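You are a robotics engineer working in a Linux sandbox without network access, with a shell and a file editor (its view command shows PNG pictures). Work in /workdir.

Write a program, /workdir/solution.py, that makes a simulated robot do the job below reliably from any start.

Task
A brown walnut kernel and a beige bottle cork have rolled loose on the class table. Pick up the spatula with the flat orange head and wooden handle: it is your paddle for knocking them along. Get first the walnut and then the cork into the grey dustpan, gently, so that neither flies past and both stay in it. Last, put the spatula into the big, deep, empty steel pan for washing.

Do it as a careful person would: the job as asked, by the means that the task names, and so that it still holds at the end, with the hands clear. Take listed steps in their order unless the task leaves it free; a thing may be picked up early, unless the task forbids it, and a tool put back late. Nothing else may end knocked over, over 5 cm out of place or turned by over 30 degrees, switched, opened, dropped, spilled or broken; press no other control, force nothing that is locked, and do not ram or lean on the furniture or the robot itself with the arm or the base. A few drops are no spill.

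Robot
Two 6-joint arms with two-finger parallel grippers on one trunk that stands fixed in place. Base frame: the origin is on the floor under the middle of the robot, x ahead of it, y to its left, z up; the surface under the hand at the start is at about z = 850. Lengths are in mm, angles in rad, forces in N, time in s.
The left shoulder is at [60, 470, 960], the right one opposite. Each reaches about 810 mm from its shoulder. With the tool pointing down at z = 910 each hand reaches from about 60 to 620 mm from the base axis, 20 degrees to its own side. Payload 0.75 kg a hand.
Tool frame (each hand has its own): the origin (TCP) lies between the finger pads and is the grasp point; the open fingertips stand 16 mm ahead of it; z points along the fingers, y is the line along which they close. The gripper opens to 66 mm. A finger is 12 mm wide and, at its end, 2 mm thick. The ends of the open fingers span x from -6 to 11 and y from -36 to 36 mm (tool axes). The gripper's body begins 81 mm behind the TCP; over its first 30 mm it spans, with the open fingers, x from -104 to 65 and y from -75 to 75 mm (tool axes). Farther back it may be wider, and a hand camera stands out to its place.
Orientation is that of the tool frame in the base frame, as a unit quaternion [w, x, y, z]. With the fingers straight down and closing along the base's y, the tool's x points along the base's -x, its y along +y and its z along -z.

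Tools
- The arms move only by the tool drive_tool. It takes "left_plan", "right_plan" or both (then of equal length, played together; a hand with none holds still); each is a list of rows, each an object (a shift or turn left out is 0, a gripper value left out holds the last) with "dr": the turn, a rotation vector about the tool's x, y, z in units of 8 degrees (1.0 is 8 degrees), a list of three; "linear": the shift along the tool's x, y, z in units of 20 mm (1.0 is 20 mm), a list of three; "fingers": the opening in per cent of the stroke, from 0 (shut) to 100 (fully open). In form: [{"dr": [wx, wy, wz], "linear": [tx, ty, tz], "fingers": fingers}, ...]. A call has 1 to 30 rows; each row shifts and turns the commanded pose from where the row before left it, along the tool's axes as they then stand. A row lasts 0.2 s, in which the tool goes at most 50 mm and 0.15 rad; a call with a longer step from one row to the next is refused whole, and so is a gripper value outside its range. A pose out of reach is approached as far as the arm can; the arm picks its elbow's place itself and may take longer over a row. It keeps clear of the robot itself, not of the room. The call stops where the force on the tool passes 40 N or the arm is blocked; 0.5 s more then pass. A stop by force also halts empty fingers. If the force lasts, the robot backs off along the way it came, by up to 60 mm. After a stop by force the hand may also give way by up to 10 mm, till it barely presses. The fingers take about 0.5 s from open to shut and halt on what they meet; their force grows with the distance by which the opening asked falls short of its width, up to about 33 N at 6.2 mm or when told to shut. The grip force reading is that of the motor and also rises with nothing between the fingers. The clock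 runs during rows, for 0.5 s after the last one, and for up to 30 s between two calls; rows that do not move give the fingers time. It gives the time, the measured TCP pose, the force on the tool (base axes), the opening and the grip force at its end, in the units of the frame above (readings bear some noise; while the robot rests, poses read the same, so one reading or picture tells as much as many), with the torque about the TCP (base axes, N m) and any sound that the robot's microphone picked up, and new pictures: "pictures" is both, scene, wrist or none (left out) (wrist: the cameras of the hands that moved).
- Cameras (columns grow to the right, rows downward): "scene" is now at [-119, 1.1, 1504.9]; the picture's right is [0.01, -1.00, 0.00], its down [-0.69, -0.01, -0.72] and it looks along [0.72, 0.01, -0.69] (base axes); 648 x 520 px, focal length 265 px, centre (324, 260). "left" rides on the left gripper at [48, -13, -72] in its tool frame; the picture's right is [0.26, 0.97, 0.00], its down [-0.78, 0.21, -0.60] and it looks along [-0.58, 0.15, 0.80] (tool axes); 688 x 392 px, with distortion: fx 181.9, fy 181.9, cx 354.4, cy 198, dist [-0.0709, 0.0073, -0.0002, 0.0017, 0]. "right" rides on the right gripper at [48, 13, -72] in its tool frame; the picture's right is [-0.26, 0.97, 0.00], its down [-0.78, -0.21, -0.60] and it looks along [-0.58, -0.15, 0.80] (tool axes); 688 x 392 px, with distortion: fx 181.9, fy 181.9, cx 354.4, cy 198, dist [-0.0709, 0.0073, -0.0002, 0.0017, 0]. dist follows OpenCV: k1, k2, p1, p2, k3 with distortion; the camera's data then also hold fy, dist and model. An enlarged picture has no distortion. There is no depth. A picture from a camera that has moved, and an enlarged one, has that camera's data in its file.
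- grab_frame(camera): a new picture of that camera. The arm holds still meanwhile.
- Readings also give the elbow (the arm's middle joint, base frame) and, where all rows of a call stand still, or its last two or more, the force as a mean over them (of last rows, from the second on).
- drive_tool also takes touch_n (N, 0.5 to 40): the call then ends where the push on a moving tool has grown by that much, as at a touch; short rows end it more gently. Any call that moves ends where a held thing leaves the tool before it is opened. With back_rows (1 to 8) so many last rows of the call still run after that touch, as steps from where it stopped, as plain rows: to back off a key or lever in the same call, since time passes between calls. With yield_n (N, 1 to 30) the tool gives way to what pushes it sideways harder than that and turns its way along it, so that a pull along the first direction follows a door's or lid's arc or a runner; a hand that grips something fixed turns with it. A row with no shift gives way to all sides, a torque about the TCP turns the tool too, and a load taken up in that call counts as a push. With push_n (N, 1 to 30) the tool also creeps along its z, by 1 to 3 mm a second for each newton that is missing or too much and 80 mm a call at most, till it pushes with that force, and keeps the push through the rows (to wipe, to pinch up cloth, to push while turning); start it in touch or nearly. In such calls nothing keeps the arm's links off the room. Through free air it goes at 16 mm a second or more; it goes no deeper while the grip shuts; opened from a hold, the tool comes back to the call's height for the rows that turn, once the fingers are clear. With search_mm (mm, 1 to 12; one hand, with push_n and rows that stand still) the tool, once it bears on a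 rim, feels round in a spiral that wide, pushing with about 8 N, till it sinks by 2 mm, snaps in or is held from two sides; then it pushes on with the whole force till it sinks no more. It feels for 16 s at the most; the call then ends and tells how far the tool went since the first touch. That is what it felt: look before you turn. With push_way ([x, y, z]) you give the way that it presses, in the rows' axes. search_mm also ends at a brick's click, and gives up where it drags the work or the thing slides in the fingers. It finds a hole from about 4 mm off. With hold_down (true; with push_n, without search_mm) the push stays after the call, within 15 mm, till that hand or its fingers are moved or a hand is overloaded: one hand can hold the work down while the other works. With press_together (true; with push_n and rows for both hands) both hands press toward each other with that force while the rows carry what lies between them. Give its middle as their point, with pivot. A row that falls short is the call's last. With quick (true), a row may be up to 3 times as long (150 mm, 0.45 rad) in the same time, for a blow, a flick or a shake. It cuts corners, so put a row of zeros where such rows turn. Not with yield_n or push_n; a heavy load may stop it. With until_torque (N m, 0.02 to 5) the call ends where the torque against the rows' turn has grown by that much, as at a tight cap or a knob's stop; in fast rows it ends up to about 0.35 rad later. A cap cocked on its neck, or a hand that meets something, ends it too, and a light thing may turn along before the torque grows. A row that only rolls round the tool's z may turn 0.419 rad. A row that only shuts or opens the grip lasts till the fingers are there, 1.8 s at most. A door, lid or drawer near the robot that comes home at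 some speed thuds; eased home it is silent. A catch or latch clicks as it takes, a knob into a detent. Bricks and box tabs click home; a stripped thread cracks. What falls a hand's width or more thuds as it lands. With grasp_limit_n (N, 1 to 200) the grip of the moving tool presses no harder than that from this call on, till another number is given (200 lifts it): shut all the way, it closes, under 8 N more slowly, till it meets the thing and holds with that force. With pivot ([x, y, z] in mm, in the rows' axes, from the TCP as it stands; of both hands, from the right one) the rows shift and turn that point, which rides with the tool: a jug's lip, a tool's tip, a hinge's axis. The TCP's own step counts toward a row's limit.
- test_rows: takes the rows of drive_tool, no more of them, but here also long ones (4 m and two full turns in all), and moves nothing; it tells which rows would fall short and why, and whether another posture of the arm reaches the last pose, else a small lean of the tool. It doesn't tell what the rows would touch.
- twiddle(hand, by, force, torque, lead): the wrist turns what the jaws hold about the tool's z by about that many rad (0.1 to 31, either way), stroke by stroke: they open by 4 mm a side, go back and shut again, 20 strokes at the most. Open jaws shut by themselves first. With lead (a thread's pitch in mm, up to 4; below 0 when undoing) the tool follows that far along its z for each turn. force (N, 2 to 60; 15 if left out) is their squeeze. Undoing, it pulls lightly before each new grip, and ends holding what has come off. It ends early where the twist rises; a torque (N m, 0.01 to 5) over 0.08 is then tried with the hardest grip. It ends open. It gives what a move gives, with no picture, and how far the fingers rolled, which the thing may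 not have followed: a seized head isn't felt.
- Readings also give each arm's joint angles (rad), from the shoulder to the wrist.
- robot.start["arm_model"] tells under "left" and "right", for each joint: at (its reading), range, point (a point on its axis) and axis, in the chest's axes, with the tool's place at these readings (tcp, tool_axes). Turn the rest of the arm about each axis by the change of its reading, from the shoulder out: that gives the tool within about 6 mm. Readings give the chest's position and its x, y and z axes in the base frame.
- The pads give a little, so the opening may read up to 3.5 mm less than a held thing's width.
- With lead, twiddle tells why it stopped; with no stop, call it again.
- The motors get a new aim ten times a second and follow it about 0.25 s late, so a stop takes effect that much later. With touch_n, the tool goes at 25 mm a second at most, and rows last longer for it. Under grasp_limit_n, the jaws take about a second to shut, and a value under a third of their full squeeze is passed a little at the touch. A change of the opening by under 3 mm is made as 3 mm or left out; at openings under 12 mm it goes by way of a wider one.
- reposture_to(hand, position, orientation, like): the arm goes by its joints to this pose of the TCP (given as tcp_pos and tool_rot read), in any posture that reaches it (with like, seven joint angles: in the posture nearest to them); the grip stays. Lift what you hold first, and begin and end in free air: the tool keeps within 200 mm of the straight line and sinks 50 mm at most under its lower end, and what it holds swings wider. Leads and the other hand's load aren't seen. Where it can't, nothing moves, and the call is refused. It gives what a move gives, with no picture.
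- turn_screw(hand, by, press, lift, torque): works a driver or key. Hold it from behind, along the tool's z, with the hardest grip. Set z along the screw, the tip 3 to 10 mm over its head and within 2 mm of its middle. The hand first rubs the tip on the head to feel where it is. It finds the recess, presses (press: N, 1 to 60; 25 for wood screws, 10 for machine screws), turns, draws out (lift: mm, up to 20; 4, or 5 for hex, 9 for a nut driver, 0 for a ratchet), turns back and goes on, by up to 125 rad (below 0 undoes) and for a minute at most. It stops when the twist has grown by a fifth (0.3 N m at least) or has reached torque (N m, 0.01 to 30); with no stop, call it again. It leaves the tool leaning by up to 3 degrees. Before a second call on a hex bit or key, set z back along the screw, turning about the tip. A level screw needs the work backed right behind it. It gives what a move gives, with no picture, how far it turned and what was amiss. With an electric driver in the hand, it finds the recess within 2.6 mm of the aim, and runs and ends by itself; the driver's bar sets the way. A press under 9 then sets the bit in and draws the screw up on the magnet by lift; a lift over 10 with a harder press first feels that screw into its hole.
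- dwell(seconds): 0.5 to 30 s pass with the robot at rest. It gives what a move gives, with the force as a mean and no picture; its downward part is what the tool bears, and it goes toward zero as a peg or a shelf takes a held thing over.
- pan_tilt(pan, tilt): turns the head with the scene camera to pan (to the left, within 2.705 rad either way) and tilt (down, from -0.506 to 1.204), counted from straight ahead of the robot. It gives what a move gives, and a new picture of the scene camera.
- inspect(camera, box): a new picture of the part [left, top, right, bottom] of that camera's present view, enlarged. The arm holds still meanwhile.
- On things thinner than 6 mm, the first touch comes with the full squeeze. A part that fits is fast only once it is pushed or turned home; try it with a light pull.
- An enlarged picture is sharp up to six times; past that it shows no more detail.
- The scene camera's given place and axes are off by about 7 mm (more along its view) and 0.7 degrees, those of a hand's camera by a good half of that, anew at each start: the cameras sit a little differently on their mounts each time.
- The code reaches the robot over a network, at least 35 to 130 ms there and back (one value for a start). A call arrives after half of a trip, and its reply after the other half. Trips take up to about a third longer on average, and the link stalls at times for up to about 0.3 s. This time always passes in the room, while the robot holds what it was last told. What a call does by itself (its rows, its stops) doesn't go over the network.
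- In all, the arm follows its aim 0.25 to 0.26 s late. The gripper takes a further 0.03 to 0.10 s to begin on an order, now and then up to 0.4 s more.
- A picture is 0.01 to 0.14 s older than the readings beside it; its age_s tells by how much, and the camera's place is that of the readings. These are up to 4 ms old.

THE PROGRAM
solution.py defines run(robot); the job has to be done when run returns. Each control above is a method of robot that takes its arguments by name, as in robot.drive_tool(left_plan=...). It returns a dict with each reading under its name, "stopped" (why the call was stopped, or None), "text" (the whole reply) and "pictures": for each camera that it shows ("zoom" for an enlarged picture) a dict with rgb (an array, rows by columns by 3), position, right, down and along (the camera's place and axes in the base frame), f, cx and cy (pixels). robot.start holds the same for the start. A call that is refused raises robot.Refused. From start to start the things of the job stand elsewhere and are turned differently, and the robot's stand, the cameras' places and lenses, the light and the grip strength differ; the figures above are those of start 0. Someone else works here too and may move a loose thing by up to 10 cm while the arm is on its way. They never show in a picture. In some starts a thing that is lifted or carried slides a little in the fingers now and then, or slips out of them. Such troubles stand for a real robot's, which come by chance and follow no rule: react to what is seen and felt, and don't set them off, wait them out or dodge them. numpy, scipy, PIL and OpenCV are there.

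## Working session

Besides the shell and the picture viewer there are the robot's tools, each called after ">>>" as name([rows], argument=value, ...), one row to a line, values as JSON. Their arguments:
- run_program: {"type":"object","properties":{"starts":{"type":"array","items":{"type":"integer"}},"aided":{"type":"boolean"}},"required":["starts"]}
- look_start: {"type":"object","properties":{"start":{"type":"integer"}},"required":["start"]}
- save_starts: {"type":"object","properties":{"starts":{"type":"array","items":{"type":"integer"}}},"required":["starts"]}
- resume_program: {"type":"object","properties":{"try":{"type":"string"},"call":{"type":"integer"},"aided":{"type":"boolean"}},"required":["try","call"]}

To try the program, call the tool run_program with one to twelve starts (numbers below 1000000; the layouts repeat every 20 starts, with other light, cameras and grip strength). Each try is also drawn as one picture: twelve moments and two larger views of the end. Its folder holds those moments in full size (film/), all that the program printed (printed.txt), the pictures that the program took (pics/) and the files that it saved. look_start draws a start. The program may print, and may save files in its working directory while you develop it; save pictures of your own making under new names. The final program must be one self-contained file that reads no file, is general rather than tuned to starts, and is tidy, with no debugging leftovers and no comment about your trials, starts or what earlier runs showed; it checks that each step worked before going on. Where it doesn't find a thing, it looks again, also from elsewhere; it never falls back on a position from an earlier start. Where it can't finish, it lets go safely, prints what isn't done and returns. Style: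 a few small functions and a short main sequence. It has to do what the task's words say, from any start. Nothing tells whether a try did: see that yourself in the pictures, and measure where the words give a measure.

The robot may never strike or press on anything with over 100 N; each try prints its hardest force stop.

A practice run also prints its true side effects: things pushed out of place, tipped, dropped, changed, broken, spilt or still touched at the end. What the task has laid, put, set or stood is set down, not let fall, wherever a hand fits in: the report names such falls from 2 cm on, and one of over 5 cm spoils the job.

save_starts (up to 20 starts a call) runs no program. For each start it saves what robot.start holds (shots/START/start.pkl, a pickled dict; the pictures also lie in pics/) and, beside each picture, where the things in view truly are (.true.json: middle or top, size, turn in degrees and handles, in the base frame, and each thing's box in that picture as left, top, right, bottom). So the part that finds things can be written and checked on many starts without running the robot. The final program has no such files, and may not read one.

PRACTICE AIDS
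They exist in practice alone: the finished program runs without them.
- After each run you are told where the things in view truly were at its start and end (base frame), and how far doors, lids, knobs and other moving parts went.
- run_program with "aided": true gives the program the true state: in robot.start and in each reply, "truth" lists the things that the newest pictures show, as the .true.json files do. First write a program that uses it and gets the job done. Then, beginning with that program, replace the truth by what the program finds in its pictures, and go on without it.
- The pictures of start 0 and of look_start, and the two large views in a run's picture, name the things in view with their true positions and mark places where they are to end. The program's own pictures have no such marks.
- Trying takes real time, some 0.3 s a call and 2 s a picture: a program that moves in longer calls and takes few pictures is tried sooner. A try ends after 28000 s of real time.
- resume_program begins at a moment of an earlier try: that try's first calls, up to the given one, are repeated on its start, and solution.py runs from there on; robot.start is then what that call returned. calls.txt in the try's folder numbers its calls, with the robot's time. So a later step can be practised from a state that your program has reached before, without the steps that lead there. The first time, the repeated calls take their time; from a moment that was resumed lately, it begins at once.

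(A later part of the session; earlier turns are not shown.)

```bash
cd /workdir && wc -l src/*.py && cat build.sh final.sh && grep -n "def \|^class \|^[A-Z_]* =" src/c_fit.py
```

```text
  299 src/a_geom.py
  154 src/b_arm.py
  369 src/c_fit.py
  227 src/d_plan.py
  346 src/e_job.py
 1395 total
#!/bin/bash
cd /workdir; cat src/a_geom.py dev/dbg.py src/b_arm.py src/c_fit.py src/d_plan.py src/e_job.py $1 dev/tail.py > solution.py; python3 -c "exec(open('solution.py').read())"
#!/bin/bash
cd /workdir; cat src/a_geom.py src/b_arm.py src/c_fit.py src/d_plan.py src/e_job.py | grep -vE '^\s*(DEBUG[A-Z_]*|KEEP)\(' > ${1:-solution.py}
python3 -c "exec(open('${1:-solution.py}').read())"; grep -nE "DEBUG|KEEP" ${1:-solution.py}; wc -l ${1:-solution.py}; awk 'length>130' ${1:-solution.py} | wc -l
5:def bar(start, end, width, thickness, height=0.0, bevel=1.5):
12:def dashes(*paths, count=12):
20:SPATULA = np.array([(x, 0.0, 0.0) for x in range(-235, -80, 25)] + [(x, y, 0) for x in (-80, -40, 0) for y in (-26, 0, 26)])
21:BLADE_EDGES = dashes([(-80, 8, 3), (-80, 26, 3), (0, 26, 3), (0, -26, 3), (-80, -26, 3), (-80, -8, 3)])
23:DUSTPAN_EDGES = dashes([(0, -120, 0), (0, 120, 0)], [(45, -120, 5), (45, 120, 5)],
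25:PAN_EDGES = dashes(*([(x, y, 100), (-x, y, 100), (-x, -y, 100), (x, -y, 100), (x, y, 100)]
27:PAD = np.array([6.0, 0, 12])                    # where the fingers pinch, in the tool frame
32:AREA = {"walnut": np.array([330, 100]), "cork": np.array([400, 500])}
33:LOOKS = {"walnut": np.array([[0, 0.145, 0.64, 0.65, 0.12, 0], [0.26, 0.033, 0.08, 0.09, 0.05, 0.17]]),
35:TOUCHING = dict(LOOKS, cork=np.array([[0.45, 0.11, 0.45, 0.68, 0.24, 0], [0.18, 0.022, 0.08, 0.09, 0.06, 0.17]]))
40:def climb(score, start, steps, finest=0.03):
50:def nudge(score, pose, size=3.0):
52:    def moved(x):
57:class Sight:
60:    def __init__(self, view):
79:    def hull(self, corners):
85:    def area(self, corners):
88:    def wood(self, corners):
95:    def edges(self, pieces, fine=True):
103:    def outline(self, pieces, pose):
105:        def rough(p):
111:    def outside(self, corners, margin):
116:    def search(self, height, span, boxes):
132:def mat_edges(sight):
140:def find_dustpan(sight, span):
151:def find_pan(sight, span, dustpan):
165:def spatula_match(sight, pose):
167:    def score(p):
174:def fit_spatula(sight, pose):
181:def fit_propped(sights, pose):
185:    def propped(x):
188:    def score(x):
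195:def find_spatula(sight, span, mask):
204:def confirm_spatula(sight, overview, pose):
221:def spatula_in_pan(sight, pan):
229:def find_things(sight, near, far, dustpan, hidden):
263:def straightened(view):
270:def drooped(seat, angle):
276:def find_seat(sight, tool, seat):
286:    def slid(x):
289:    def score(x):
302:class Scene:
305:    def __init__(self, view, held):
313:    def add(self, sight, held):
322:    def depth(self, name):
327:    def room_for(self, dustpan):
333:    def astray(self):
338:    def changed(self, sight, held):
349:    def obstacles(self):
363:    def clearance(self, points, *but):
```

```bash
cd /workdir && cat src/c_fit.py
```

```text
# ---------------------------------------------------------------- shapes

def bar(start, end, width, thickness, height=0.0, bevel=1.5):
    """Corners of a bevelled box along x."""
    signs = np.array(list(product((-1, 1), repeat=3)))
    half = np.array([end - start, width, thickness]) / 2
    return np.vstack([signs * (half - bevel * (1 - keep)) for keep in np.eye(3)]) + [(start + end) / 2, 0, height]


def dashes(*paths, count=12):
    """Short pieces (pairs of points) of these polylines."""
    points = [np.linspace(a, b, count + 1) for path in paths for a, b in zip(path[:-1], path[1:])]
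    return np.concatenate([np.stack([p[:-1], p[1:]], 1) for p in points])


# The spatula's frame: origin at the middle of the head's front edge, x from handle to head, z off its flat.
HANDLE, BLADE = bar(-235, -76, 15, 9), bar(-80, 0, 52, 8)
SPATULA = np.array([(x, 0.0, 0.0) for x in range(-235, -80, 25)] + [(x, y, 0) for x in (-80, -40, 0) for y in (-26, 0, 26)])
BLADE_EDGES = dashes([(-80, 8, 3), (-80, 26, 3), (0, 26, 3), (0, -26, 3), (-80, -26, 3), (-80, -8, 3)])
# The dustpan's frame: origin on the table under the middle of the lip's edge, x inward. The pan's: under its middle.
DUSTPAN_EDGES = dashes([(0, -120, 0), (0, 120, 0)], [(45, -120, 5), (45, 120, 5)],
                       [(14, -120, 7), (162, -120, 49), (212, -120, 49), (212, 120, 49), (162, 120, 49), (14, 120, 7)])
PAN_EDGES = dashes(*([(x, y, 100), (-x, y, 100), (-x, -y, 100), (x, -y, 100), (x, y, 100)]
                     for x, y in ((129.5, 97), (124.5, 92))))
PAD = np.array([6.0, 0, 12])                    # where the fingers pinch, in the tool frame
DUSTPAN, PAN = np.vstack([*DUSTPAN_EDGES, bar(0, 212, 240, 4, 2)]), bar(-132, 132, 200, 100, 50)

# How the loose things look: the area on the table (plain, and more for each unit of the view's slant), and the mean and
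# spread of the size, tan, richness, lightness, mottling and bare surroundings.
AREA = {"walnut": np.array([330, 100]), "cork": np.array([400, 500])}
LOOKS = {"walnut": np.array([[0, 0.145, 0.64, 0.65, 0.12, 0], [0.26, 0.033, 0.08, 0.09, 0.05, 0.17]]),
         "cork": np.array([[0, 0.09, 0.43, 0.75, 0.2, 0], [0.26, 0.018, 0.06, 0.09, 0.05, 0.17]])}
TOUCHING = dict(LOOKS, cork=np.array([[0.45, 0.11, 0.45, 0.68, 0.24, 0], [0.18, 0.022, 0.08, 0.09, 0.06, 0.17]]))


# ---------------------------------------------------------------- finding things in pictures

def climb(score, start, steps, finest=0.03):
    """The parameters near the start that score best."""
    x, steps = np.array(start, float), np.array(steps, float)
    for size in (1.0, 0.3):
        simplex = np.vstack([np.zeros(len(x)), size * np.eye(len(x))])
        x = x + steps * minimize(lambda z: -score(x + steps * z), simplex[0], method="Nelder-Mead",
                                 options={"initial_simplex": simplex, "xatol": finest, "fatol": np.inf}).x
    return x


def nudge(score, pose, size=3.0):
    """The best pose near this one, shifted and turned on the table."""
    def moved(x):
        return pose @ frame([x[0], x[1], 0], turn_z(x[2]))
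    return moved(climb(lambda x: score(moved(x)), np.zeros(3), size * np.array([1, 1, 0.007])))


class Sight:
    """A view with what its pixels look like, each from 0 to 1, taking the mat's colour as the measure."""

    def __init__(self, view):
        self.view = view
        rgb, mat = blur(view.rgb, 0.7), orange(view.rgb)
        lit = (rgb[..., 0] > 0.35 * np.median(rgb[mat, 0])) & (rgb.max(-1) < 245)
        greys = rgb[lit & (np.ptp(rgb, axis=-1) < 0.3 * rgb.max(-1))]
        r, g, b = np.moveaxis(rgb / np.median(np.vstack([greys / greys[:, :1], np.ones((300, 3), np.float32)]), 0), -1, 0)
        hue, rich, light = np.arctan2(1.732 * (g - b), 2 * r - g - b), (r - b) / (r + 5), r / np.median(r[mat])
        yellower = g - b - np.median((g - b)[mat] / (r - b)[mat]) * (r - b)       # 0 for the mat, greys and their blends
        tan = yellower / (r + 0.15 * np.median(r[mat]))
        hue, saturation = np.degrees(hue - np.median(hue[mat])), rich / np.median(rich[mat])
        self.colours, self.dark = np.dstack([tan, rich, light]), ramp(light, 0.5, 0.33)
        self.brown = ramp(hue, 7, 13) * ramp(hue, 48, 38) * ramp(saturation, 0.27, 0.42) * ramp(light, 0.13, 0.22)
        self.beige = ramp(tan - 0.1 * rich ** 2, 0.015, 0.035) * ramp(light, 0.1, 0.2)
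        self.grey = ramp(saturation, 0.45, 0.25) * (r > 0)
        self.mat = ramp(hue, 6, 3) * ramp(saturation, 0.5, 0.7) * ramp(light, 0.55, 0.7)
        self.head = ramp(hue, 1.5, 3.5) * ramp(hue, 11, 8) * ramp(saturation, 0.8, 0.9)
        self.sums = np.pad(np.cumsum(2 * self.brown - 1 + 0.9 * self.dark * (1 - self.brown), 1), ((0, 0), (1, 0)))
        self.slopes = [np.dstack(np.gradient(blur(np.log(view.rgb + 15.0), s) * s, axis=(1, 0))) for s in (2.5, 1.3)]

    def hull(self, corners):
        """The outline of a convex solid in the picture."""
        pixels = self.view.pixels(corners).astype(np.float32)
        ahead = pixels[:, 0] > -5000
        return cv2.convexHull(pixels[ahead] if ahead.any() else pixels)[:, 0]

    def area(self, corners):
        return cv2.contourArea(self.hull(corners)) + 1

    def wood(self, corners):
        """Wooden pixels less other pixels within the outline."""
        hull = self.hull(corners)
        edges = np.roll(hull, -1, 0) - hull
        x, y = (hull + edges * ((np.arange(24) + 0.5) / 24)[:, None, None]).T
        return ndimage.map_coordinates(self.sums, [y, x + 0.5], order=1, mode="nearest").mean(1) @ edges[:, 1]

    def edges(self, pieces, fine=True):
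        """How much the picture changes across these pieces of line."""
        along = np.diff(self.view.pixels(pieces), axis=1)[:, 0]
        along /= norm(along, axis=1, keepdims=True) + 1e-9
        slope = self.view.sample(pieces.mean(1), self.slopes[fine])
        across = norm(slope[:, :3] * along[:, 1:] - slope[:, 3:] * along[:, :1], axis=1)
        return np.mean(across / (across + 0.2))

    def outline(self, pieces, pose):
        """The pose near this one at which the pieces lie on edges."""
        def rough(p):
            return self.edges(put(p, pieces), False)
        shifts = product(*np.outer([3, 4, 0.015], np.arange(-3, 4)))
        pose = max((pose @ frame([x, y, 0], turn_z(angle)) for x, y, angle in shifts), key=rough)
        return nudge(lambda p: self.edges(put(p, pieces)), nudge(rough, pose), 1.5)

    def outside(self, corners, margin):
        """A picture that is 1 but for the outline of a convex solid."""
        mask, hull = np.ones(self.brown.shape, np.float32), self.hull(corners).astype(np.int32)
        return cv2.polylines(cv2.fillConvexPoly(mask, hull, 0), [hull], True, 0, 2 * margin)

    def search(self, height, span, boxes):
        """The flat pose at which the boxes (picture, from x, to x, width) sum up highest."""
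        grid = table_grid(np.arange(-140.0, 1240, 3), self.view.place[1] + np.arange(-690.0, 690, 3))
        tops = [self.view.sample(grid + UP * height, box[0]) for box in boxes]
        tops.append(np.where((grid[..., 0] > span[0]) & (grid[..., 0] < span[1]), 0.0, -9.0))
        boxes, size, found = boxes + [(None, -2, 2, 3)], grid.shape[:2], []
        for degrees in range(0, 360, 4):
            spin = cv2.getRotationMatrix2D((230, 230), -degrees, 1)
            score = sum(np.roll(cv2.blur(cv2.warpAffine(top, spin, size), (round(width / 3), round((end - start) / 3))),
                                -round((start + end) / 6), 0) for top, (_, start, end, width) in zip(tops, boxes))
            i, j = np.unravel_index(score.argmax(), size)
            place = grid[230, 230] + turn_z(rad(degrees)) @ [3 * i - 690, 3 * j - 690, 0]
            found.append((score[i, j], frame(place, turn_z(rad(degrees)))))
        return max(found, key=lambda f: f[0])[1]


def mat_edges(sight):
    """The near and the far edge of the mat."""
    xs = np.arange(150.0, 950, 2)
    rows = sight.view.sample(table_grid(xs, np.arange(-250.0, 400, 5)), sight.mat).mean(1) > 0.15
    runs = ndimage.label(ndimage.binary_closing(rows, iterations=4))[0]
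    return xs[runs == np.bincount(runs, runs > 0).argmax()][[0, -1]]


def find_dustpan(sight, span):
    """By its black lip with the grey floor behind it."""
    pose = sight.search(5, span, [(sight.dark, 0, 45, 240), (-0.7 * sight.dark, -30, 125, 270),
                                  (sight.grey, 45, 200, 240), (-0.5 * sight.grey, 0, 200, 300)])
    pose = sight.outline(DUSTPAN_EDGES, pose)
    DEBUG('dustpan', sight.edges(put(pose, DUSTPAN_EDGES)))
    if sight.edges(put(pose, DUSTPAN_EDGES)) < 0.38:
        raise Trouble("the dustpan wasn't found")
    return pose


def find_pan(sight, span, dustpan):
    """By its rim around a grey opening."""
    grey = sight.grey * sight.outside(put(dustpan, DUSTPAN), 3)
    change = norm(sight.slopes[1], axis=-1)
    change = change / (change + 0.2)
    pose = sight.search(100, span, [(grey, -123, 123, 183), (-0.4 * grey, -150, 150, 237),
                                    (8 * change, -135, 135, 207), (-6.45 * change, -123, 123, 183)])
    pose = sight.outline(PAN_EDGES, pose)
    DEBUG('pan', sight.edges(put(pose, PAN_EDGES)))
    if sight.edges(put(pose, PAN_EDGES)) < 0.28:
        raise Trouble("the steel pan wasn't found")
    return pose


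def spatula_match(sight, pose):
    """A function that tells, up to about 1, how well a pose near this one matches the spatula in the picture."""
    def score(p):
        head = sight.view.sample(put(p, BLADE_EDGES[:, 0] * 0.7 - [12, 0, 0]), sight.head).mean()
        return 0.4 * sight.wood(put(p, HANDLE)) / size + 0.6 * sight.edges(put(p, BLADE_EDGES)) + 0.3 * head
    size = sight.area(put(pose, HANDLE))
    return score


def fit_spatula(sight, pose):
    """The match and the pose of the spatula lying flat near this pose."""
    score = spatula_match(sight, pose)
    pose = nudge(score, pose, 4)
    return score(pose), pose


def fit_propped(sights, pose):
    """The worse match and the pose of the spatula with one end resting on something, as two views show it."""
    scores = [spatula_match(sight, pose) for sight in sights]

    def propped(x):
        return pose @ frame([x[0], x[1], 0], turn_z(x[2])) @ pitched(0 if x[3] > 0 else -235, x[3])

    def score(x):
        return sum(match(propped(x)) for match in scores)

    pose = propped(max((climb(score, [0, 0, 0, tilt], [6, 6, 0.04, 0.05]) for tilt in rad([-15, -6, 6, 15])), key=score))
    return min(match(pose) for match in scores), pose


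def find_spatula(sight, span, mask):
    """By its straight wooden handle, with the head at one end of it; None if it doesn't lie in this part of the picture."""
    brown = sight.brown * mask
    middle = sight.search(4.5, span, [(brown, -78, 78, 15), (-brown, -96, 96, 57)])
    fits = [fit_spatula(sight, middle @ frame([155 * way, 0, 4.5], turn_z(np.pi * (way < 0)))) for way in (1, -1)]
    match, pose = max(fits, key=lambda fit: fit[0])
    return pose if match > 0.55 and span[0] < put(pose, HANDLE)[:, 0].mean() < span[1] else None


def confirm_spatula(sight, overview, pose):
    """The spatula's pose as a hand over it sees it. Where that differs from the overview, it is propped up or was moved."""
    _, seen = fit_spatula(sight, pose)
    difference = apart(seen, pose, HANDLE.mean(0))
    if difference > 6:
        match, propped = fit_propped([sight, Sight(overview)], seen)
        DEBUG('propped', match, np.degrees(propped[2, 0]))
        if match > 0.5 and abs(propped[2, 0]) > 0.04:
            seen, difference = propped, 0
    middle = put(seen, np.outer(np.arange(-225, -85, 5), [1, 0, 0]))
    wood, mat = (sight.view.sample(middle, looks).mean() for looks in (sight.brown, sight.mat))
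    DEBUG_VIEW('take', sight, [put(seen, HANDLE), put(seen, BLADE)], wood, mat, (inv(pose) @ seen)[:3, 3], difference)
    if wood < 0.3 + 2 * mat or difference > 14:
        raise Trouble("the spatula isn't where it was")
    return seen


def spatula_in_pan(sight, pan):
    """Whether a view from above shows the spatula lying on the pan's floor."""
    floor = 1 - sight.outside(put(pan, bar(-120, 120, 176, 4, 5)), 1)
    spatula = find_spatula(sight, pan[0, 3] + np.array([-90, 90]), floor)
    DEBUG('in pan', None if spatula is None else np.abs(put(inv(pan) @ spatula, SPATULA)).max(0))
    return spatula is not None and np.all(np.abs(put(inv(pan) @ spatula, SPATULA)) < [145, 112, 20])


def find_things(sight, near, far, dustpan, hidden):
    """Where the walnut and the cork lie; None for one that doesn't show.

    Bare steel mirrors brown things, so a patch counts less if neither mat nor dustpan lies around it.
    """
    nearest = min(near - 45, put(dustpan, DUSTPAN)[:, 0].min())
    grid, eye = table_grid(np.arange(nearest, far + 20), np.arange(-450.0, 600), 10), sight.view.place
    beige = blur(sight.view.sample(grid, sight.beige * np.prod([sight.outside(solid, 6) for solid in hidden], 0)), 2.5)
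    colours = sight.view.sample(grid, sight.colours)
    ground = sight.view.sample(grid, np.maximum(sight.mat, 1 - sight.outside(put(dustpan, DUSTPAN), 12)))
    ground = np.maximum(ground, 0.65 * (grid[..., 0] < near)) * (grid[..., 0] < far - 25)
    patches = ndimage.label(ndimage.binary_fill_holes(beige > 0.45))[0]
    cores = ndimage.minimum_filter(patches, 4)
    rings = ndimage.maximum_filter(patches, 19) * (ndimage.maximum_filter(patches, 7) == 0)
    things, least = {"walnut": None, "cork": None}, {"walnut": 4.0, "cork": 4.0}
    for number in np.flatnonzero(np.bincount(cores.ravel()) > 40)[1:]:
        patch, core = patches == number, colours[cores == number]
        ray = grid[patch].mean(0) - eye
        slant, bare = norm(ray[:2] / ray[2]), 1 - ground[rings == number].sum() / (np.sum(rings == number) + 1)
        sizes = {name: patch.sum() / (AREA[name] @ [1, slant]) for name in things}
        touching = sizes["cork"] > 1.4          # too big for the cork alone
        misfits = {name: norm(([np.log(sizes[name]), *core.mean(0), np.log(core[:, 2] + 0.05).std(), bare] - mean) / spread)
                   for name, (mean, spread) in (TOUCHING if touching else LOOKS).items()}
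        name = min(misfits, key=misfits.get)
        DEBUG('things', name, misfits[name], sizes[name], core.mean(0) * 100, np.log(core[:, 2] + 0.05).std(), bare, grid[patch].mean(0)[:2], slant) if misfits[name] < 5.5 else None
        if misfits[name] < least[name] and slant < 1.4:
            things[name], least[name] = lifted(meet(eye, ray, HEIGHT[name] / 2)), misfits[name]
            if name == "cork" and things["walnut"] is None and touching:
                richest = lifted(grid.reshape(-1, 3)[blur(patch * (colours[..., 0] * colours[..., 1] - 0.03), 6).argmax()])
                away = (richest - things["cork"]) / (norm(richest - things["cork"]) + 1)
                things = {"walnut": things["cork"] + 18 * away, "cork": things["cork"] - 9 * away}
    return things


def straightened(view):
    """The middle of a hand camera's view, without distortion."""
    straight = View(None, view.place, view.axes, 260, np.array([200.0, 330]))
    straight.rgb = view.sample(view.place + straight.rays(400, 480))
    return straight


def drooped(seat, angle):
    """The spatula's pose in the tool frame once its head has sunk by this angle about the finger pads."""
    pad = put(inv(seat), PAD)
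    return seat @ frame(pad, turn_y(angle)) @ frame(-pad)


def find_seat(sight, tool, seat):
    """How the spatula has slid from this seat in the fingers and how far it droops.

    A spatula that doesn't show hangs down behind the fingers.
    """
    sight, pad = copy(sight), put(inv(seat), PAD)
    sight.view = sight.view.placed(put(inv(tool), sight.view.place), tool[:3, :3].T @ sight.view.axes)
    beyond = np.arange(len(sight.sums)) - sight.view.pixels(PAD)[1]
    sight.sums = sight.sums * (1 + 4 * ramp(beyond, 20, 80)[:, None])      # the far end shows small, so it counts more

    def slid(x):
        return seat @ frame(pad, turn_z(x[4])) @ frame(x[1:4] - pad)

    def score(x):
        if np.any(np.abs(x - [0.25, 20, 0, 0, 0]) > [0.7, 26, 1.5, 4, 0.04]):
            return -1e9
        return sight.wood(put(drooped(slid(x), x[0]), HANDLE)) - np.sum((x / [1, 1, 0.3, 0.3, 0.005]) ** 2)

    starts = sorted(np.array(list(product(rad(np.arange(-16, 45, 2)), range(0, 36, 5), [0], [0], [0]))), key=score)[-3:]
    x = max((climb(score, x, [0.04, 3, 1, 1, 0.02]) for x in starts), key=score)
    shaft = put(drooped(slid(x), x[0]), table_grid(np.arange(-145.0, -95, 3), [-6, 0, 6], -TABLE))
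    match = sight.view.sample(shaft, sight.brown).max(1).mean()         # a finger may hide one side of it
    DEBUG('seat fit', np.degrees(x[0]), x[1:4], np.degrees(x[4]), 'match', match)
    return (slid(x), x[0]) if match > 0.45 else (seat, rad(45))


class Scene:
    """Where everything stands in an overview. `held` is the spatula's pose if a hand has it."""

    def __init__(self, view, held):
        sight = Sight(view)
        self.near, self.far = mat_edges(sight)
        self.dustpan = find_dustpan(sight, (self.near - 60, self.far))
        self.pan = find_pan(sight, (self.near, self.far), self.dustpan)
        self.home, self.spatula, self.things = self.dustpan, None, {"walnut": None, "cork": None}
        self.add(sight, held)

    def add(self, sight, held):
        """Fill in the loose things that are still missing."""
        if held is None and self.spatula is None:
            self.spatula = find_spatula(sight, (self.near - 50, self.far - 60), sight.outside(put(self.pan, PAN), 1))
        spatula, handle = (self.spatula, HANDLE) if held is None else (held, bar(-250, -76, 24, 18))
        hidden = [put(self.pan, PAN)] + ([] if spatula is None else [put(spatula, handle), put(spatula, BLADE)])
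        found = find_things(sight, self.near, self.far, self.dustpan, hidden)
        self.things = {name: found[name] if place is None else place for name, place in self.things.items()}

    def depth(self, name):
        """How far behind the dustpan's edge this thing lies; 0 if it is outside."""
        x, y, _ = put(inv(self.dustpan), self.things[name])
        return x if 0 < x < 212 and abs(y) < 120 else 0

    def room_for(self, dustpan):
        """Whether the dustpan would stand clear of the loose things at this pose."""
        loose = [place for name, place in self.things.items() if place is not None and not self.depth(name)]
        loose += [] if self.spatula is None else list(put(self.spatula, SPATULA))
        return not any(abs(x - 106) < 122 and abs(y) < 130 for x, y, _ in put(inv(dustpan), np.reshape(loose, (-1, 3))))

    def astray(self):
        """Whether the dustpan has got too near the table's edge, or far out of line with its proper place."""
        nearest, drift = put(self.dustpan, DUSTPAN)[:, 0].min(), inv(self.home) @ self.dustpan
        return nearest < self.near - 50 or abs(drift[1, 3]) > 70 or drift[0, 0] < np.cos(rad(25))

    def changed(self, sight, held):
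        """Whether a later picture shows the mat where something stood."""
        mat = sight.mat * (1 if held is None else sight.outside(put(held, BLADE), 8))
        square = np.array(list(product(np.linspace(-1, 1, 15), np.linspace(-1, 1, 15), [0])))
        tops = [(put(self.dustpan, square * [95, 108, 0] + [106, 0, 5]), 0.06),
                (put(self.pan, square * [120, 86, 0] + 100 * UP), 0.06)]
        tops += [(place + 4 * square + HEIGHT[name] / 2 * UP, 0.7)
                 for name, place in self.things.items() if place is not None]
        DEBUG('bared', [round(float(sight.view.sample(points, mat).mean()), 2) for points, limit in tops])
        return any(sight.view.sample(points, mat).mean() > limit for points, limit in tops)

    def obstacles(self):
        """Upright boxes (pose, from corner, to corner, rounding), by name."""
        base, d = frame(TABLE * UP), self.dustpan
        boxes = {name: [(frame(place), (0, 0, 0), (0, 0, HEIGHT[name] - RADIUS[name]), RADIUS[name])]
                 for name, place in self.things.items() if place is not None}
        boxes["walls"] = [(d, (x, y, 0), (212, y, top), 2) for y in (-120, 120) for x, top in ((0, 22), (70, 48))]
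        boxes["walls"].append((d, (212, -120, 0), (212, 120, 48), 2))
        boxes["grip"] = [(d, (212, 0, 0), (330, 0, 52), 13)]
        boxes["pan"] = [(self.pan, (-130, -97, 0), (130, 97, 100), 0)]
        boxes["room"] = [(base, (self.far + 45, -2000, 0), (2000, 2000, 140), 0), (base, (0, -150, 0), (130, 150, 800), 0),
                         (base, (0, -600, 0), (110, 600, 200), 0)]
        boxes["tubs"] = [(base, (self.near + 190, y, 0), (2000, y + 1000, 70), 0) for y in (-1585, 610)]
        return boxes

    def clearance(self, points, *but):
        """How far these points are from the nearest obstacle, but for the named ones."""
        least = np.inf
        for pose, low, high, rounding in sum((boxes for name, boxes in self.obstacles().items() if name not in but), []):
            local = put(inv(pose), points)
            least = np.minimum(least, norm(local - np.clip(local, low, high), axis=-1) - rounding)
        return least
```

```bash
cd /workdir && cat src/e_job.py
```

```text
# ---------------------------------------------------------------- the job

REST = rad([-14, 16, 50, 0, 114, 76])           # hand out of the head's view, over the neighbouring mat
TOUR = rad([[48, 10, 70, 0, 100, 48], [45, 5, 92, 30, 32, 140], [48, 15, 72, -20, 65, -60]])
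LOOKOUTS = np.vstack([rad([[20, 15, 65, 0, 100, 20], [45, 15, 65, 0, 100, 45], [15, 10, 70, 0, 100, 105]]), REST])
FINGERTIP = np.array([5.0, 0, 16])
GAP = {"walnut": 4.5, "cork": 6.0}              # under the blade's edge as it pushes
FLICK = {"walnut": ((6, 6), (15, 12), (27, 15), (38, 12)),      # forward and up, to roll a thing over the lip's edge
         "cork": ((3, 8), (9, 16), (20, 22))}


class Job:
    """The robot with what it knows. A step gives True if its goal is seen to be reached; else it does one thing toward it."""

    def __init__(self, robot):
        self.calibration = Calibration()
        self.arms = self.left, self.right = [Arm(robot, side, self.calibration) for side in ("left", "right")]
        self.head = Head(robot, self.calibration)
        self.scene = self.overview = None
        self.holder = self.first_seat = self.level = self.seat = self.droop = None
        self.inside = {"walnut": False, "cork": False}
        self.meddled = self.startled = self.washed = False

    # Looking and moving about

    def held(self):
        return self.holder.pose() @ self.seat if self.holder else None

    def park(self):
        for arm in self.arms:
            if self.scene is None:
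                arm.reposture(REST)
            elif np.abs(arm.q - REST).max() > 0.1:
                self.travel(arm, REST)

    def look(self):
        """Take the hands out of the way and see how everything stands."""
        self.park()
        self.measure_seat()
        self.overview = self.head.survey()
        try:
            scene = Scene(self.calibration.head(self.overview), self.held())
        except Trouble:
            self.head.turn()
            raise
        if self.scene:                          # the dustpan's proper place moves with it unless the robot moved it
            scene.home = self.scene.home if self.meddled else scene.dustpan @ inv(self.scene.dustpan) @ self.scene.home
        self.scene, self.meddled = scene, False
        DEBUG_SCENE(self)

    def measure_seat(self):
        if self.holder and self.holder.gap < 7:
            self.holder = None
        if self.holder:
            self.level, self.droop = find_seat(self.holder.sight(), self.holder.pose(), self.first_seat)
            self.seat = drooped(self.level, self.droop)
            DEBUG_SEAT(self)

    def search(self, found):
        """Look down with the hands' cameras for what the head doesn't see."""
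        for arm in self.arms:
            for q in LOOKOUTS:
                if not found():
                    self.travel(arm, q)
                    self.scene.add(arm.sight(self.overview), self.held())
            self.park()
        return found()

    def travel(self, arm, q, fingers=None):
        """Swing to a posture, raising the arm on the way as far as needed, also for a spatula that sinks further."""
        if not np.isfinite(q).all():
            raise Trouble(f"the {arm.side} arm can't reach that far")
        loads = [put(drooped(self.seat, angle), SPATULA) for angle in rad([0, 17, 34])] if arm is self.holder else []
        points = np.vstack([GRIPPER, *loads])

        def risk(path):
            swept = put(arm.pose(np.vstack([arm.q, path])), points)
            close = ramp(np.minimum(self.scene.clearance(swept), swept[..., 2] - TABLE - 20), 35, -5) ** 3
            sideways = norm(np.diff(swept[..., :2], axis=0), axis=-1)
            return np.sum((np.maximum(close[1:], close[:-1]) * sideways / 30).max(1)) + len(path) / 100

        def above(q):
            higher = arm.joints(np.array([raised(arm.pose(q), height) for height in (0, 60, 130, 190)]))
            return [q, *higher[1:][joint_room(higher[1:]) > 0]]

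        lifts = np.outer(rad([0, 8, 16, 24, 32]), [0, -1, 0, 0, 0, 0])
        paths = [arm.path(start, start + lift, end + lift, end, q) for start, end, lift in product(above(arm.q), above(q), lifts)]
        DEBUG('travel', arm.side, np.degrees(q).round(), round(float(min(map(risk, paths))), 2))
        arm.follow(min(paths, key=risk), fingers)

    def approach(self, arm, pose, fingers=None):
        """Go to a pose over the work and make sure that nothing was moved meanwhile. Gives the hand's sight."""
        self.travel(arm, arm.joints(pose), fingers)
        sight, glance = arm.sight(self.overview), Sight(self.head.look_at(lifted([self.scene.near + 200, 0]), 480))
        self.startled = self.scene.changed(glance, self.held()) and not self.startled
        if self.startled:
            DEBUG_VIEW('startled', glance, [])
            raise Trouble("something was moved")
        return sight

    def calibrate(self):
        """Show each hand's camera the mat from different postures."""
        unsure = [arm for arm in self.arms if arm.side not in self.calibration.known]
        for arm in unsure:
            pictures = []
            for q in TOUR:
                self.travel(arm, q)
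                pictures.append((arm.q, arm.picture()))
                KEEP('sight', v=vars(pictures[-1][1]), q=arm.q, side=arm.side, x=self.calibration.x.copy())
            self.park()
            self.calibration.learn(arm.side, pictures, self.overview)
        return not unsure

    # Taking and laying down

    def come_down(self, arm, tool):
        """The place is put right just above the goal, as fingers that rub on the mat would ruck it up."""
        arm.line(raised(tool, 25), 12)
        arm.line(raised(tool, 8), 6)
        arm.settle(raised(tool, 8), FINGERTIP, (2.5, 2.5, 2.5))
        arm.line(tool, 4)
        arm.settle(tool, FINGERTIP, (5, 5, 1.2), 3)

    def take_spatula(self, arm, tool):
        sight = self.approach(arm, raised(self.scene.spatula @ tool, HOVER), fingers=65)
        seen = confirm_spatula(sight, self.calibration.head(self.overview), self.scene.spatula)
        goal = raised(seen @ tool, 2 * (abs(seen[2, 0]) > 0.04))        # the fingers stay over what it may rest on
        self.come_down(arm, goal)
        arm.grip(0)
        DEBUG('gripped', arm.gap, arm.reply[arm.side + '_grip_force'], (inv(goal) @ arm.pose())[:3, 3], 'tilt', np.degrees(seen[2, 0]))
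        if 11 < arm.gap < 19:
            self.holder, self.droop = arm, 0.0
            self.first_seat = self.level = self.seat = inv(goal) @ seen
        else:
            arm.grip(65)
        arm.line(raised(goal, HOVER), 10)

    def lay_spatula(self, place, rise=HOVER):
        """Set the spatula down, its head first where that droops, let go and rise."""
        arm, arc = self.holder, place @ laying(self.level, self.droop)
        self.approach(arm, raised(arc[0], rise))
        arm.settle(raised(arc[0], rise), FINGERTIP, (3, 3, 6))
        self.come_down(arm, arc[0])
        if len(arc) > 1:
            arm.follow(arm.joints(arc[1:]))
            arm.settle(arc[-1], FINGERTIP, (9, 9, 2), 3)
        DEBUG_TRUTH(self, 'release')
        arm.grip(50)
        self.holder = None
        arm.line(raised(arc[-1], rise), 12)

    def fetch(self, taker, options):
        """One step toward this arm holding the spatula with one of these grasps."""
        if self.holder:
            _, _, place = plan_relay(self.scene, self.arms, [(self.holder, laying(self.level, self.droop), 1)], taker, options)
            return self.lay_spatula(place)
        if not self.search(lambda: self.scene.spatula is not None):
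            raise Trouble("the spatula wasn't found")
        tool, worth = best_grasp(taker, self.scene, [self.scene.spatula], options)
        if worth > 0.3:
            return self.take_spatula(taker, tool)
        grasps, welcome = TO_CARRY
        carriers = [(arm, [tool], worth) for arm in self.arms
                    for tool, worth in zip(grasps, welcome * freedom(arm, self.scene, self.scene.spatula @ grasps)) if worth]
        arm, tool, place = plan_relay(self.scene, self.arms, carriers, taker, options)
        self.take_spatula(arm, tool)
        if self.holder:
            self.lay_spatula(place)

    # The dustpan

    def move_dustpan(self, goal):
        """Carry the dustpan toward this place, unless it stands there. It is lifted by a wall, or it would drag the mat."""
        arm, dustpan = self.left, self.scene.dustpan
        if apart(dustpan, goal, np.array([170, 0, 0])) < 30:
            return True
        if arm is self.holder:
            return self.fetch(self.right, TO_WASH)
        tool, stop = plan_carry(arm, self.scene, goal)
        self.approach(arm, raised(dustpan @ tool, HOVER), fingers=50)
        self.meddled = True
        self.come_down(arm, dustpan @ tool)
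        try:
            arm.grip(0)
            DEBUG_TRUTH(self, 'wall', arm.gap)
            if arm.gap < 1:
                raise Trouble("the fingers missed the dustpan")
            arm.line(raised(dustpan @ tool, 28), 5)
            arm.settle(raised(dustpan @ tool, 28), FINGERTIP, (9, 9, 4))
            for pose in between(dustpan, stop, int(norm((stop - dustpan)[:3, 3]) / 40) + 1):
                DEBUG_TRUTH(self, 'sliding')
                arm.line(raised(pose @ tool, 28), 8)
            DEBUG_TRUTH(self, 'sliding')
            arm.line(raised(stop @ tool, 8), 5)
            arm.line(stop @ tool, 3)
            DEBUG_TRUTH(self, 'slid', arm.gap)
        finally:
            arm.grip(50)
            arm.line(raised(arm.pose(), HOVER), 12)

    def restore(self):
        return self.move_dustpan(self.scene.home)

    def dustpan_creep(self):
        """Where along its length the dustpan stands now, counted from where it stood in the overview."""
        dustpan = self.scene.dustpan
        sight, shifts = Sight(self.head.look_at(put(dustpan, np.array([100, 0, 20])))), np.arange(-6, 30, 0.25)
        return shifts[np.argmax([sight.edges(put(dustpan, DUSTPAN_EDGES + [x, 0, 0])) for x in shifts])]

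    # Sweeping

    def sweep(self, name):
        scene = self.scene
        if not self.search(lambda: scene.things[name] is not None or self.inside[name]):
            if self.holder:
                raise Trouble(f"the {name} wasn't found")
            return self.fetch(self.left, TO_SWEEP)      # it may lie under the spatula
        self.inside[name] = scene.things[name] is None or scene.depth(name) > (70 if self.inside[name] else 88)
        if self.inside[name]:
            return True
        if (scene.astray() and scene.room_for(scene.home) and not self.restore()) or self.push(self.left, name):
            return False
        stand = plan_shift(self.left, scene, name)
        if stand is None:
            if not self.push(self.right, name):
                self.fetch(self.right, TO_SWEEP)
        elif self.holder is self.right or self.move_dustpan(stand):
            self.fetch(self.left, TO_SWEEP)
        return False

    def push(self, arm, name):
        """Make the next push, if this arm holds the spatula fit for it."""
        if arm is not self.holder:
            return False
        angle, lever = np.degrees(np.arccos(self.seat[2, 0])), -put(inv(self.seat), PAD)[0]
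        if not (38 < angle < 85 and 165 < lever < 214):
            return False
        cost, stroke = plan_push(arm, self.seat, self.scene, name)
        if cost < NEVER:
            DEBUG('PUSH', name, stroke.blade[:2, 3], stroke.way[:2] * 10, stroke.length, 'depth', stroke.depth(0), stroke.depth(stroke.length), 'gap', 0)
            self.shove(name, stroke, self.set_blade(stroke, GAP[name]))
        return cost < NEVER

    def set_blade(self, stroke, gap):
        """Bring the blade down behind a thing, touch the ground and lift it by this gap. Gives the height to keep."""
        arm = self.holder
        sight = self.approach(arm, stroke.pose(0, HOVER) @ inv(self.seat))
        droop = find_seat(sight, arm.pose(), self.first_seat)[1]
        if 0 < droop - self.droop < rad(13):    # it has sunk further on the way
            self.seat = drooped(self.level, droop)
        self.meddled, tool, tip = True, stroke.pose(0, 0) @ inv(self.seat), self.seat[:3, 3]
        arm.settle(raised(tool, HOVER), tip, (4, 4, 6))
        arm.line(raised(tool, 25), 12)
        arm.line(raised(tool, 10), 6)
        arm.settle(raised(tool, 10), tip, (3, 3, 5))
        ground = arm.touch(tool, tip)
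        DEBUG_TRUTH(self, 'touched', 'x')
        if ground > 13:
            arm.line(raised(tool, HOVER), 15)
            raise Trouble("the blade came down on something")
        arm.settle(raised(tool, ground + gap), tip)
        DEBUG_TRUTH(self, 'down', 'x')
        return ground + gap

    def shove(self, name, stroke, height):
        """Push a thing along. Where it catches on the lip, so that the dustpan begins to move, roll it over the edge."""
        arm, done = self.holder, 0.0

        def tool(ahead, rise=0.0):
            return stroke.pose(done + ahead, height + rise) @ inv(self.seat)

        stood = self.dustpan_creep() if stroke.depth(stroke.length) > AT_LIP else None
        while done < stroke.length:
            done = min(stroke.length, done + stroke.step(done))
            arm.line(tool(0), 6)
            depth = stroke.depth(done)
            caught = depth > AT_LIP and self.dustpan_creep() - stood > np.interp(depth, [0, 40], [1.9, 7])
            DEBUG_TRUTH(self, 'd%.0f' % max(depth, -999), name) if depth > -36 or done == stroke.length else None
            if caught:
                DEBUG('FLICK')
                arm.follow(arm.joints(np.array([tool(ahead, rise) for ahead, rise in FLICK[name]])))
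                done += FLICK[name][-1][0]
                DEBUG_TRUTH(self, 'flicked', name)
                break
        else:
            arm.line(tool(-6, 8), 6)
        arm.line(tool(-6, HOVER), 15)

    # The end

    def look_into_pan(self):
        arm, tools = self.right, TO_WASH[0]
        place = place_in_pan(arm, self.scene, tools)
        if place is not None:
            self.travel(arm, arm.joints(raised(place @ tools[0], 126)))
            self.washed = spatula_in_pan(arm.sight(self.overview), self.scene.pan)
        return self.washed

    def wash(self):
        if self.washed:
            return True
        place = place_in_pan(self.right, self.scene, laying(self.level, self.droop)) if self.holder is self.right else None
        if place is not None:
            self.lay_spatula(raised(place, 5), 120)
            self.look_into_pan()
        elif self.holder or self.scene.spatula is not None or not self.look_into_pan():
            self.fetch(self.right, TO_WASH)

    def let_go(self):
        """Leave things safe: the spatula on the table, the dustpan in its place, the hands clear."""
        self.look()
        if self.holder:
            self.fetch(self.holder, TO_CARRY)
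            self.look()
        self.restore()
        self.park()


def run(robot):
    job = Job(robot)
    steps = {"calibrating the arms": job.calibrate,
             "the walnut into the dustpan": lambda: job.sweep("walnut"),
             "the cork into the dustpan": lambda: job.sweep("cork"),
             "the dustpan back in its place": job.restore,
             "the spatula into the steel pan": job.wash}
    undone, troubles = list(steps), []
    for _ in range(60):
        try:
            job.look()
            undone = list(steps)
            while undone and steps[undone[0]]():
                undone.pop(0)
            troubles = []
        except (Trouble, robot.Refused) as trouble:
            DEBUG('TROUBLE', trouble)
            troubles.append(trouble)
        if not undone or len(troubles) > 4:
            break
    if undone:
        try:
            job.let_go()
        except (Trouble, robot.Refused) as trouble:
            troubles.append(trouble)
        print("Not done:", "; ".join(undone), *(f"({trouble})" for trouble in troubles[-1:]))
```

```bash
cd /workdir && cat dev/t_c1.py dev/t_c2.py dev/t_c3.py; ls dev
```

```text
exec(open('/workdir/dev/lib.py').read())
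L=pickle.load(open('runs/029_start348/log.pkl','rb'))
k=[k for t,k in L if t=='scene' and k['n']==294][0]; c=Calibration(); c.x=k['x']; v=c.head(mk(k['v']))
s=open('src/c_fit.py').read().replace('if misfits[name] < 5.5 else None','if misfits[name] < 15 else None'); exec(s)
sc=Scene(v,k['held']); ims=[]
P=lifted([651,279],14)
def crop(v,S,r):
    u=v.pixels(P).round().astype(int); f=lambda a:cv2.resize(cv2.getRectSubPix(a,(2*r,2*r),(float(u[0]),float(u[1]))),(400,400),interpolation=cv2.INTER_CUBIC)
    return np.vstack([f(v.rgb[...,::-1].copy()),f(np.dstack([S.beige*255]*3).astype(np.uint8))])
ims.append(crop(v,Sight(v),45))
for t,j in L:
    if t=='sight' and j['n'] in(296,298):
        c.x=j['x']; h=straightened(c.hand(j['side'],j['q'],mk(j['v']))); S=Sight(h); print('hand',j['n'],h.place,h.pixels(P)); sc.things['cork']=None; sc.add(S,k['held']); ims.append(crop(h,S,45)); ims.append(np.pad(h.rgb[...,::-1],((0,320),(0,0),(0,0))))
cv2.imwrite('/tmp/v.png',np.hstack(ims))
c.x=k['x']; v=c.head(mk(k['v'])); S=Sight(v); g=table_grid(np.arange(450.,900,50),np.arange(-100.,400,80))
print((v.sample(g,S.colours)[...,1]*100).round()); print(v.sample(g,S.mat).round(1)); print(np.median(v.rgb[orange(v.rgb)],0))
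exec(open('/workdir/dev/lib.py').read())
from multiprocessing import Pool
src=open('/workdir/src/c_fit.py').read()
src=re.sub(r"        DEBUG\('things'.*","        OUT.append((name,misfits['walnut'],misfits['cork'],sizes['walnut'],sizes['cork'],*core.mean(0),np.log(core[:, 2] + 0.05).std(),bare,*grid[patch].mean(0)[:2],slant))",src)
exec(src); DEBUG=lambda *a:None; cv2.setNumThreads(1)
def one(d):
    global OUT
    try: L=pickle.load(open(d+'/log.pkl','rb'))
    except Exception: return []
    R=[]; last=None
    for t,k in L:
        if t!='scene' or 'walnut kernel' not in k['T'] or 'bottle cork' not in k['T']: continue
        key=tuple(np.round(np.r_[k['T']['walnut kernel']['centre'][:2],k['T']['bottle cork']['centre'][:2]]/4))
        if key==last: continue
        last=key
        c=Calibration(); c.x=k['x']; S=Sight(c.head(mk(k['v']))); sc=Scene.__new__(Scene); sc.__dict__.update(k['s'])
        sc.things={'walnut':None,'cork':None}; OUT=[]; sc.add(S,k.get('held')) if (k.get('held') is not None or sc.spatula is not None) else None
        if not OUT: continue
        T={n:np.array(k['T'][m]['centre']) for n,m in (('walnut','walnut kernel'),('cork','bottle cork'))}
        R.append(dict(run=d[14:],n=k['n'],T=T,out=OUT,things=sc.things,dp=sc.dustpan))
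    return R
R=sum(Pool(2).map(one,sorted(glob.glob('/workdir/runs/01[3-9]_*')+glob.glob('/workdir/runs/02[0134789]_*'))),[])
pickle.dump(R,open('/tmp/patches.pkl','wb')); print(len(R))
import pickle,numpy as np
from numpy.linalg import norm,inv
np.set_printoptions(precision=2,suppress=True,linewidth=170)
R=pickle.load(open('/tmp/patches.pkl','rb')); true=[];false=[]; miss=[]
for r in R:
    for o in r['out']:
        d={n:norm(np.array(o[10:12])-p[:2]) for n,p in r['T'].items()}; n=min(d,key=d.get)
        if d[n]<24: true.append((o[1] if n=='walnut' else o[2],o[2] if n=='walnut' else o[1],r['run'],r['n'],n,round(norm(r['T']['walnut']-r['T']['cork'])),np.array(o[3:])))
        elif o[12]<1.4: false.append((min(o[1:3]),r['run'],r['n'],o[0],np.array(o[3:])))
    for n,p in r['T'].items():
        f=r['things'][n]
        if f is None or norm(f[:2]-p[:2])>22: miss.append((r['run'],r['n'],n,None if f is None else round(norm(f[:2]-p[:2])),(inv(r['dp'])@np.r_[p,1])[:2].round().tolist()))
print(len(true),len(false))
for t in sorted(true,key=lambda t:-t[0])[:16]: print('%.1f %.1f'%t[:2],*t[2:])
print('false')
for t in sorted(false,key=lambda t:t[0])[:12]: print('%.1f'%t[0],*t[1:])
print('margin'); 
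for t in sorted(true,key=lambda t:t[1]-t[0])[:6]: print('%.1f %.1f'%t[:2],*t[2:])
print(len(miss),miss[:30])
base.py
brief.sh
cache.py
data.py
dbg.py
dbgv.sh
ds.py
e1.py
e10.py
e11.py
e12.py
e2.py
e3.py
e4.py
e5.py
e6.py
e7.py
e8.py
e9.py
f.sh
fit1.py
hoverv.py
hv.py
lib.py
mk.sh
mont.py
reg0.py
reg1.py
seatv.py
sheet.py
strokes.sh
surv.pkl
sv.py
t_all.py
t_alpha.py
t_c1.py
t_c2.py
t_c3.py
t_c4.py
t_cal.py
t_cal2.py
t_fail.py
t_feat.py
t_grasp.py
t_hand.py
t_hover.py
t_mat.py
t_merge.py
t_pan.py
t_ph.py
t_prop.py
t_push.py
t_rel.py
t_s1.py
t_s2.py
t_s3.py
t_scene.py
t_seat.py
t_seat2.py
t_seat3.py
t_shift.py
t_slides.py
t_things.py
t_tilt.py
t_travel.py
t_wall.py
t_wb.py
t_y.py
t_y2.py
t_y3.py
t_y4.py
tail.py
```

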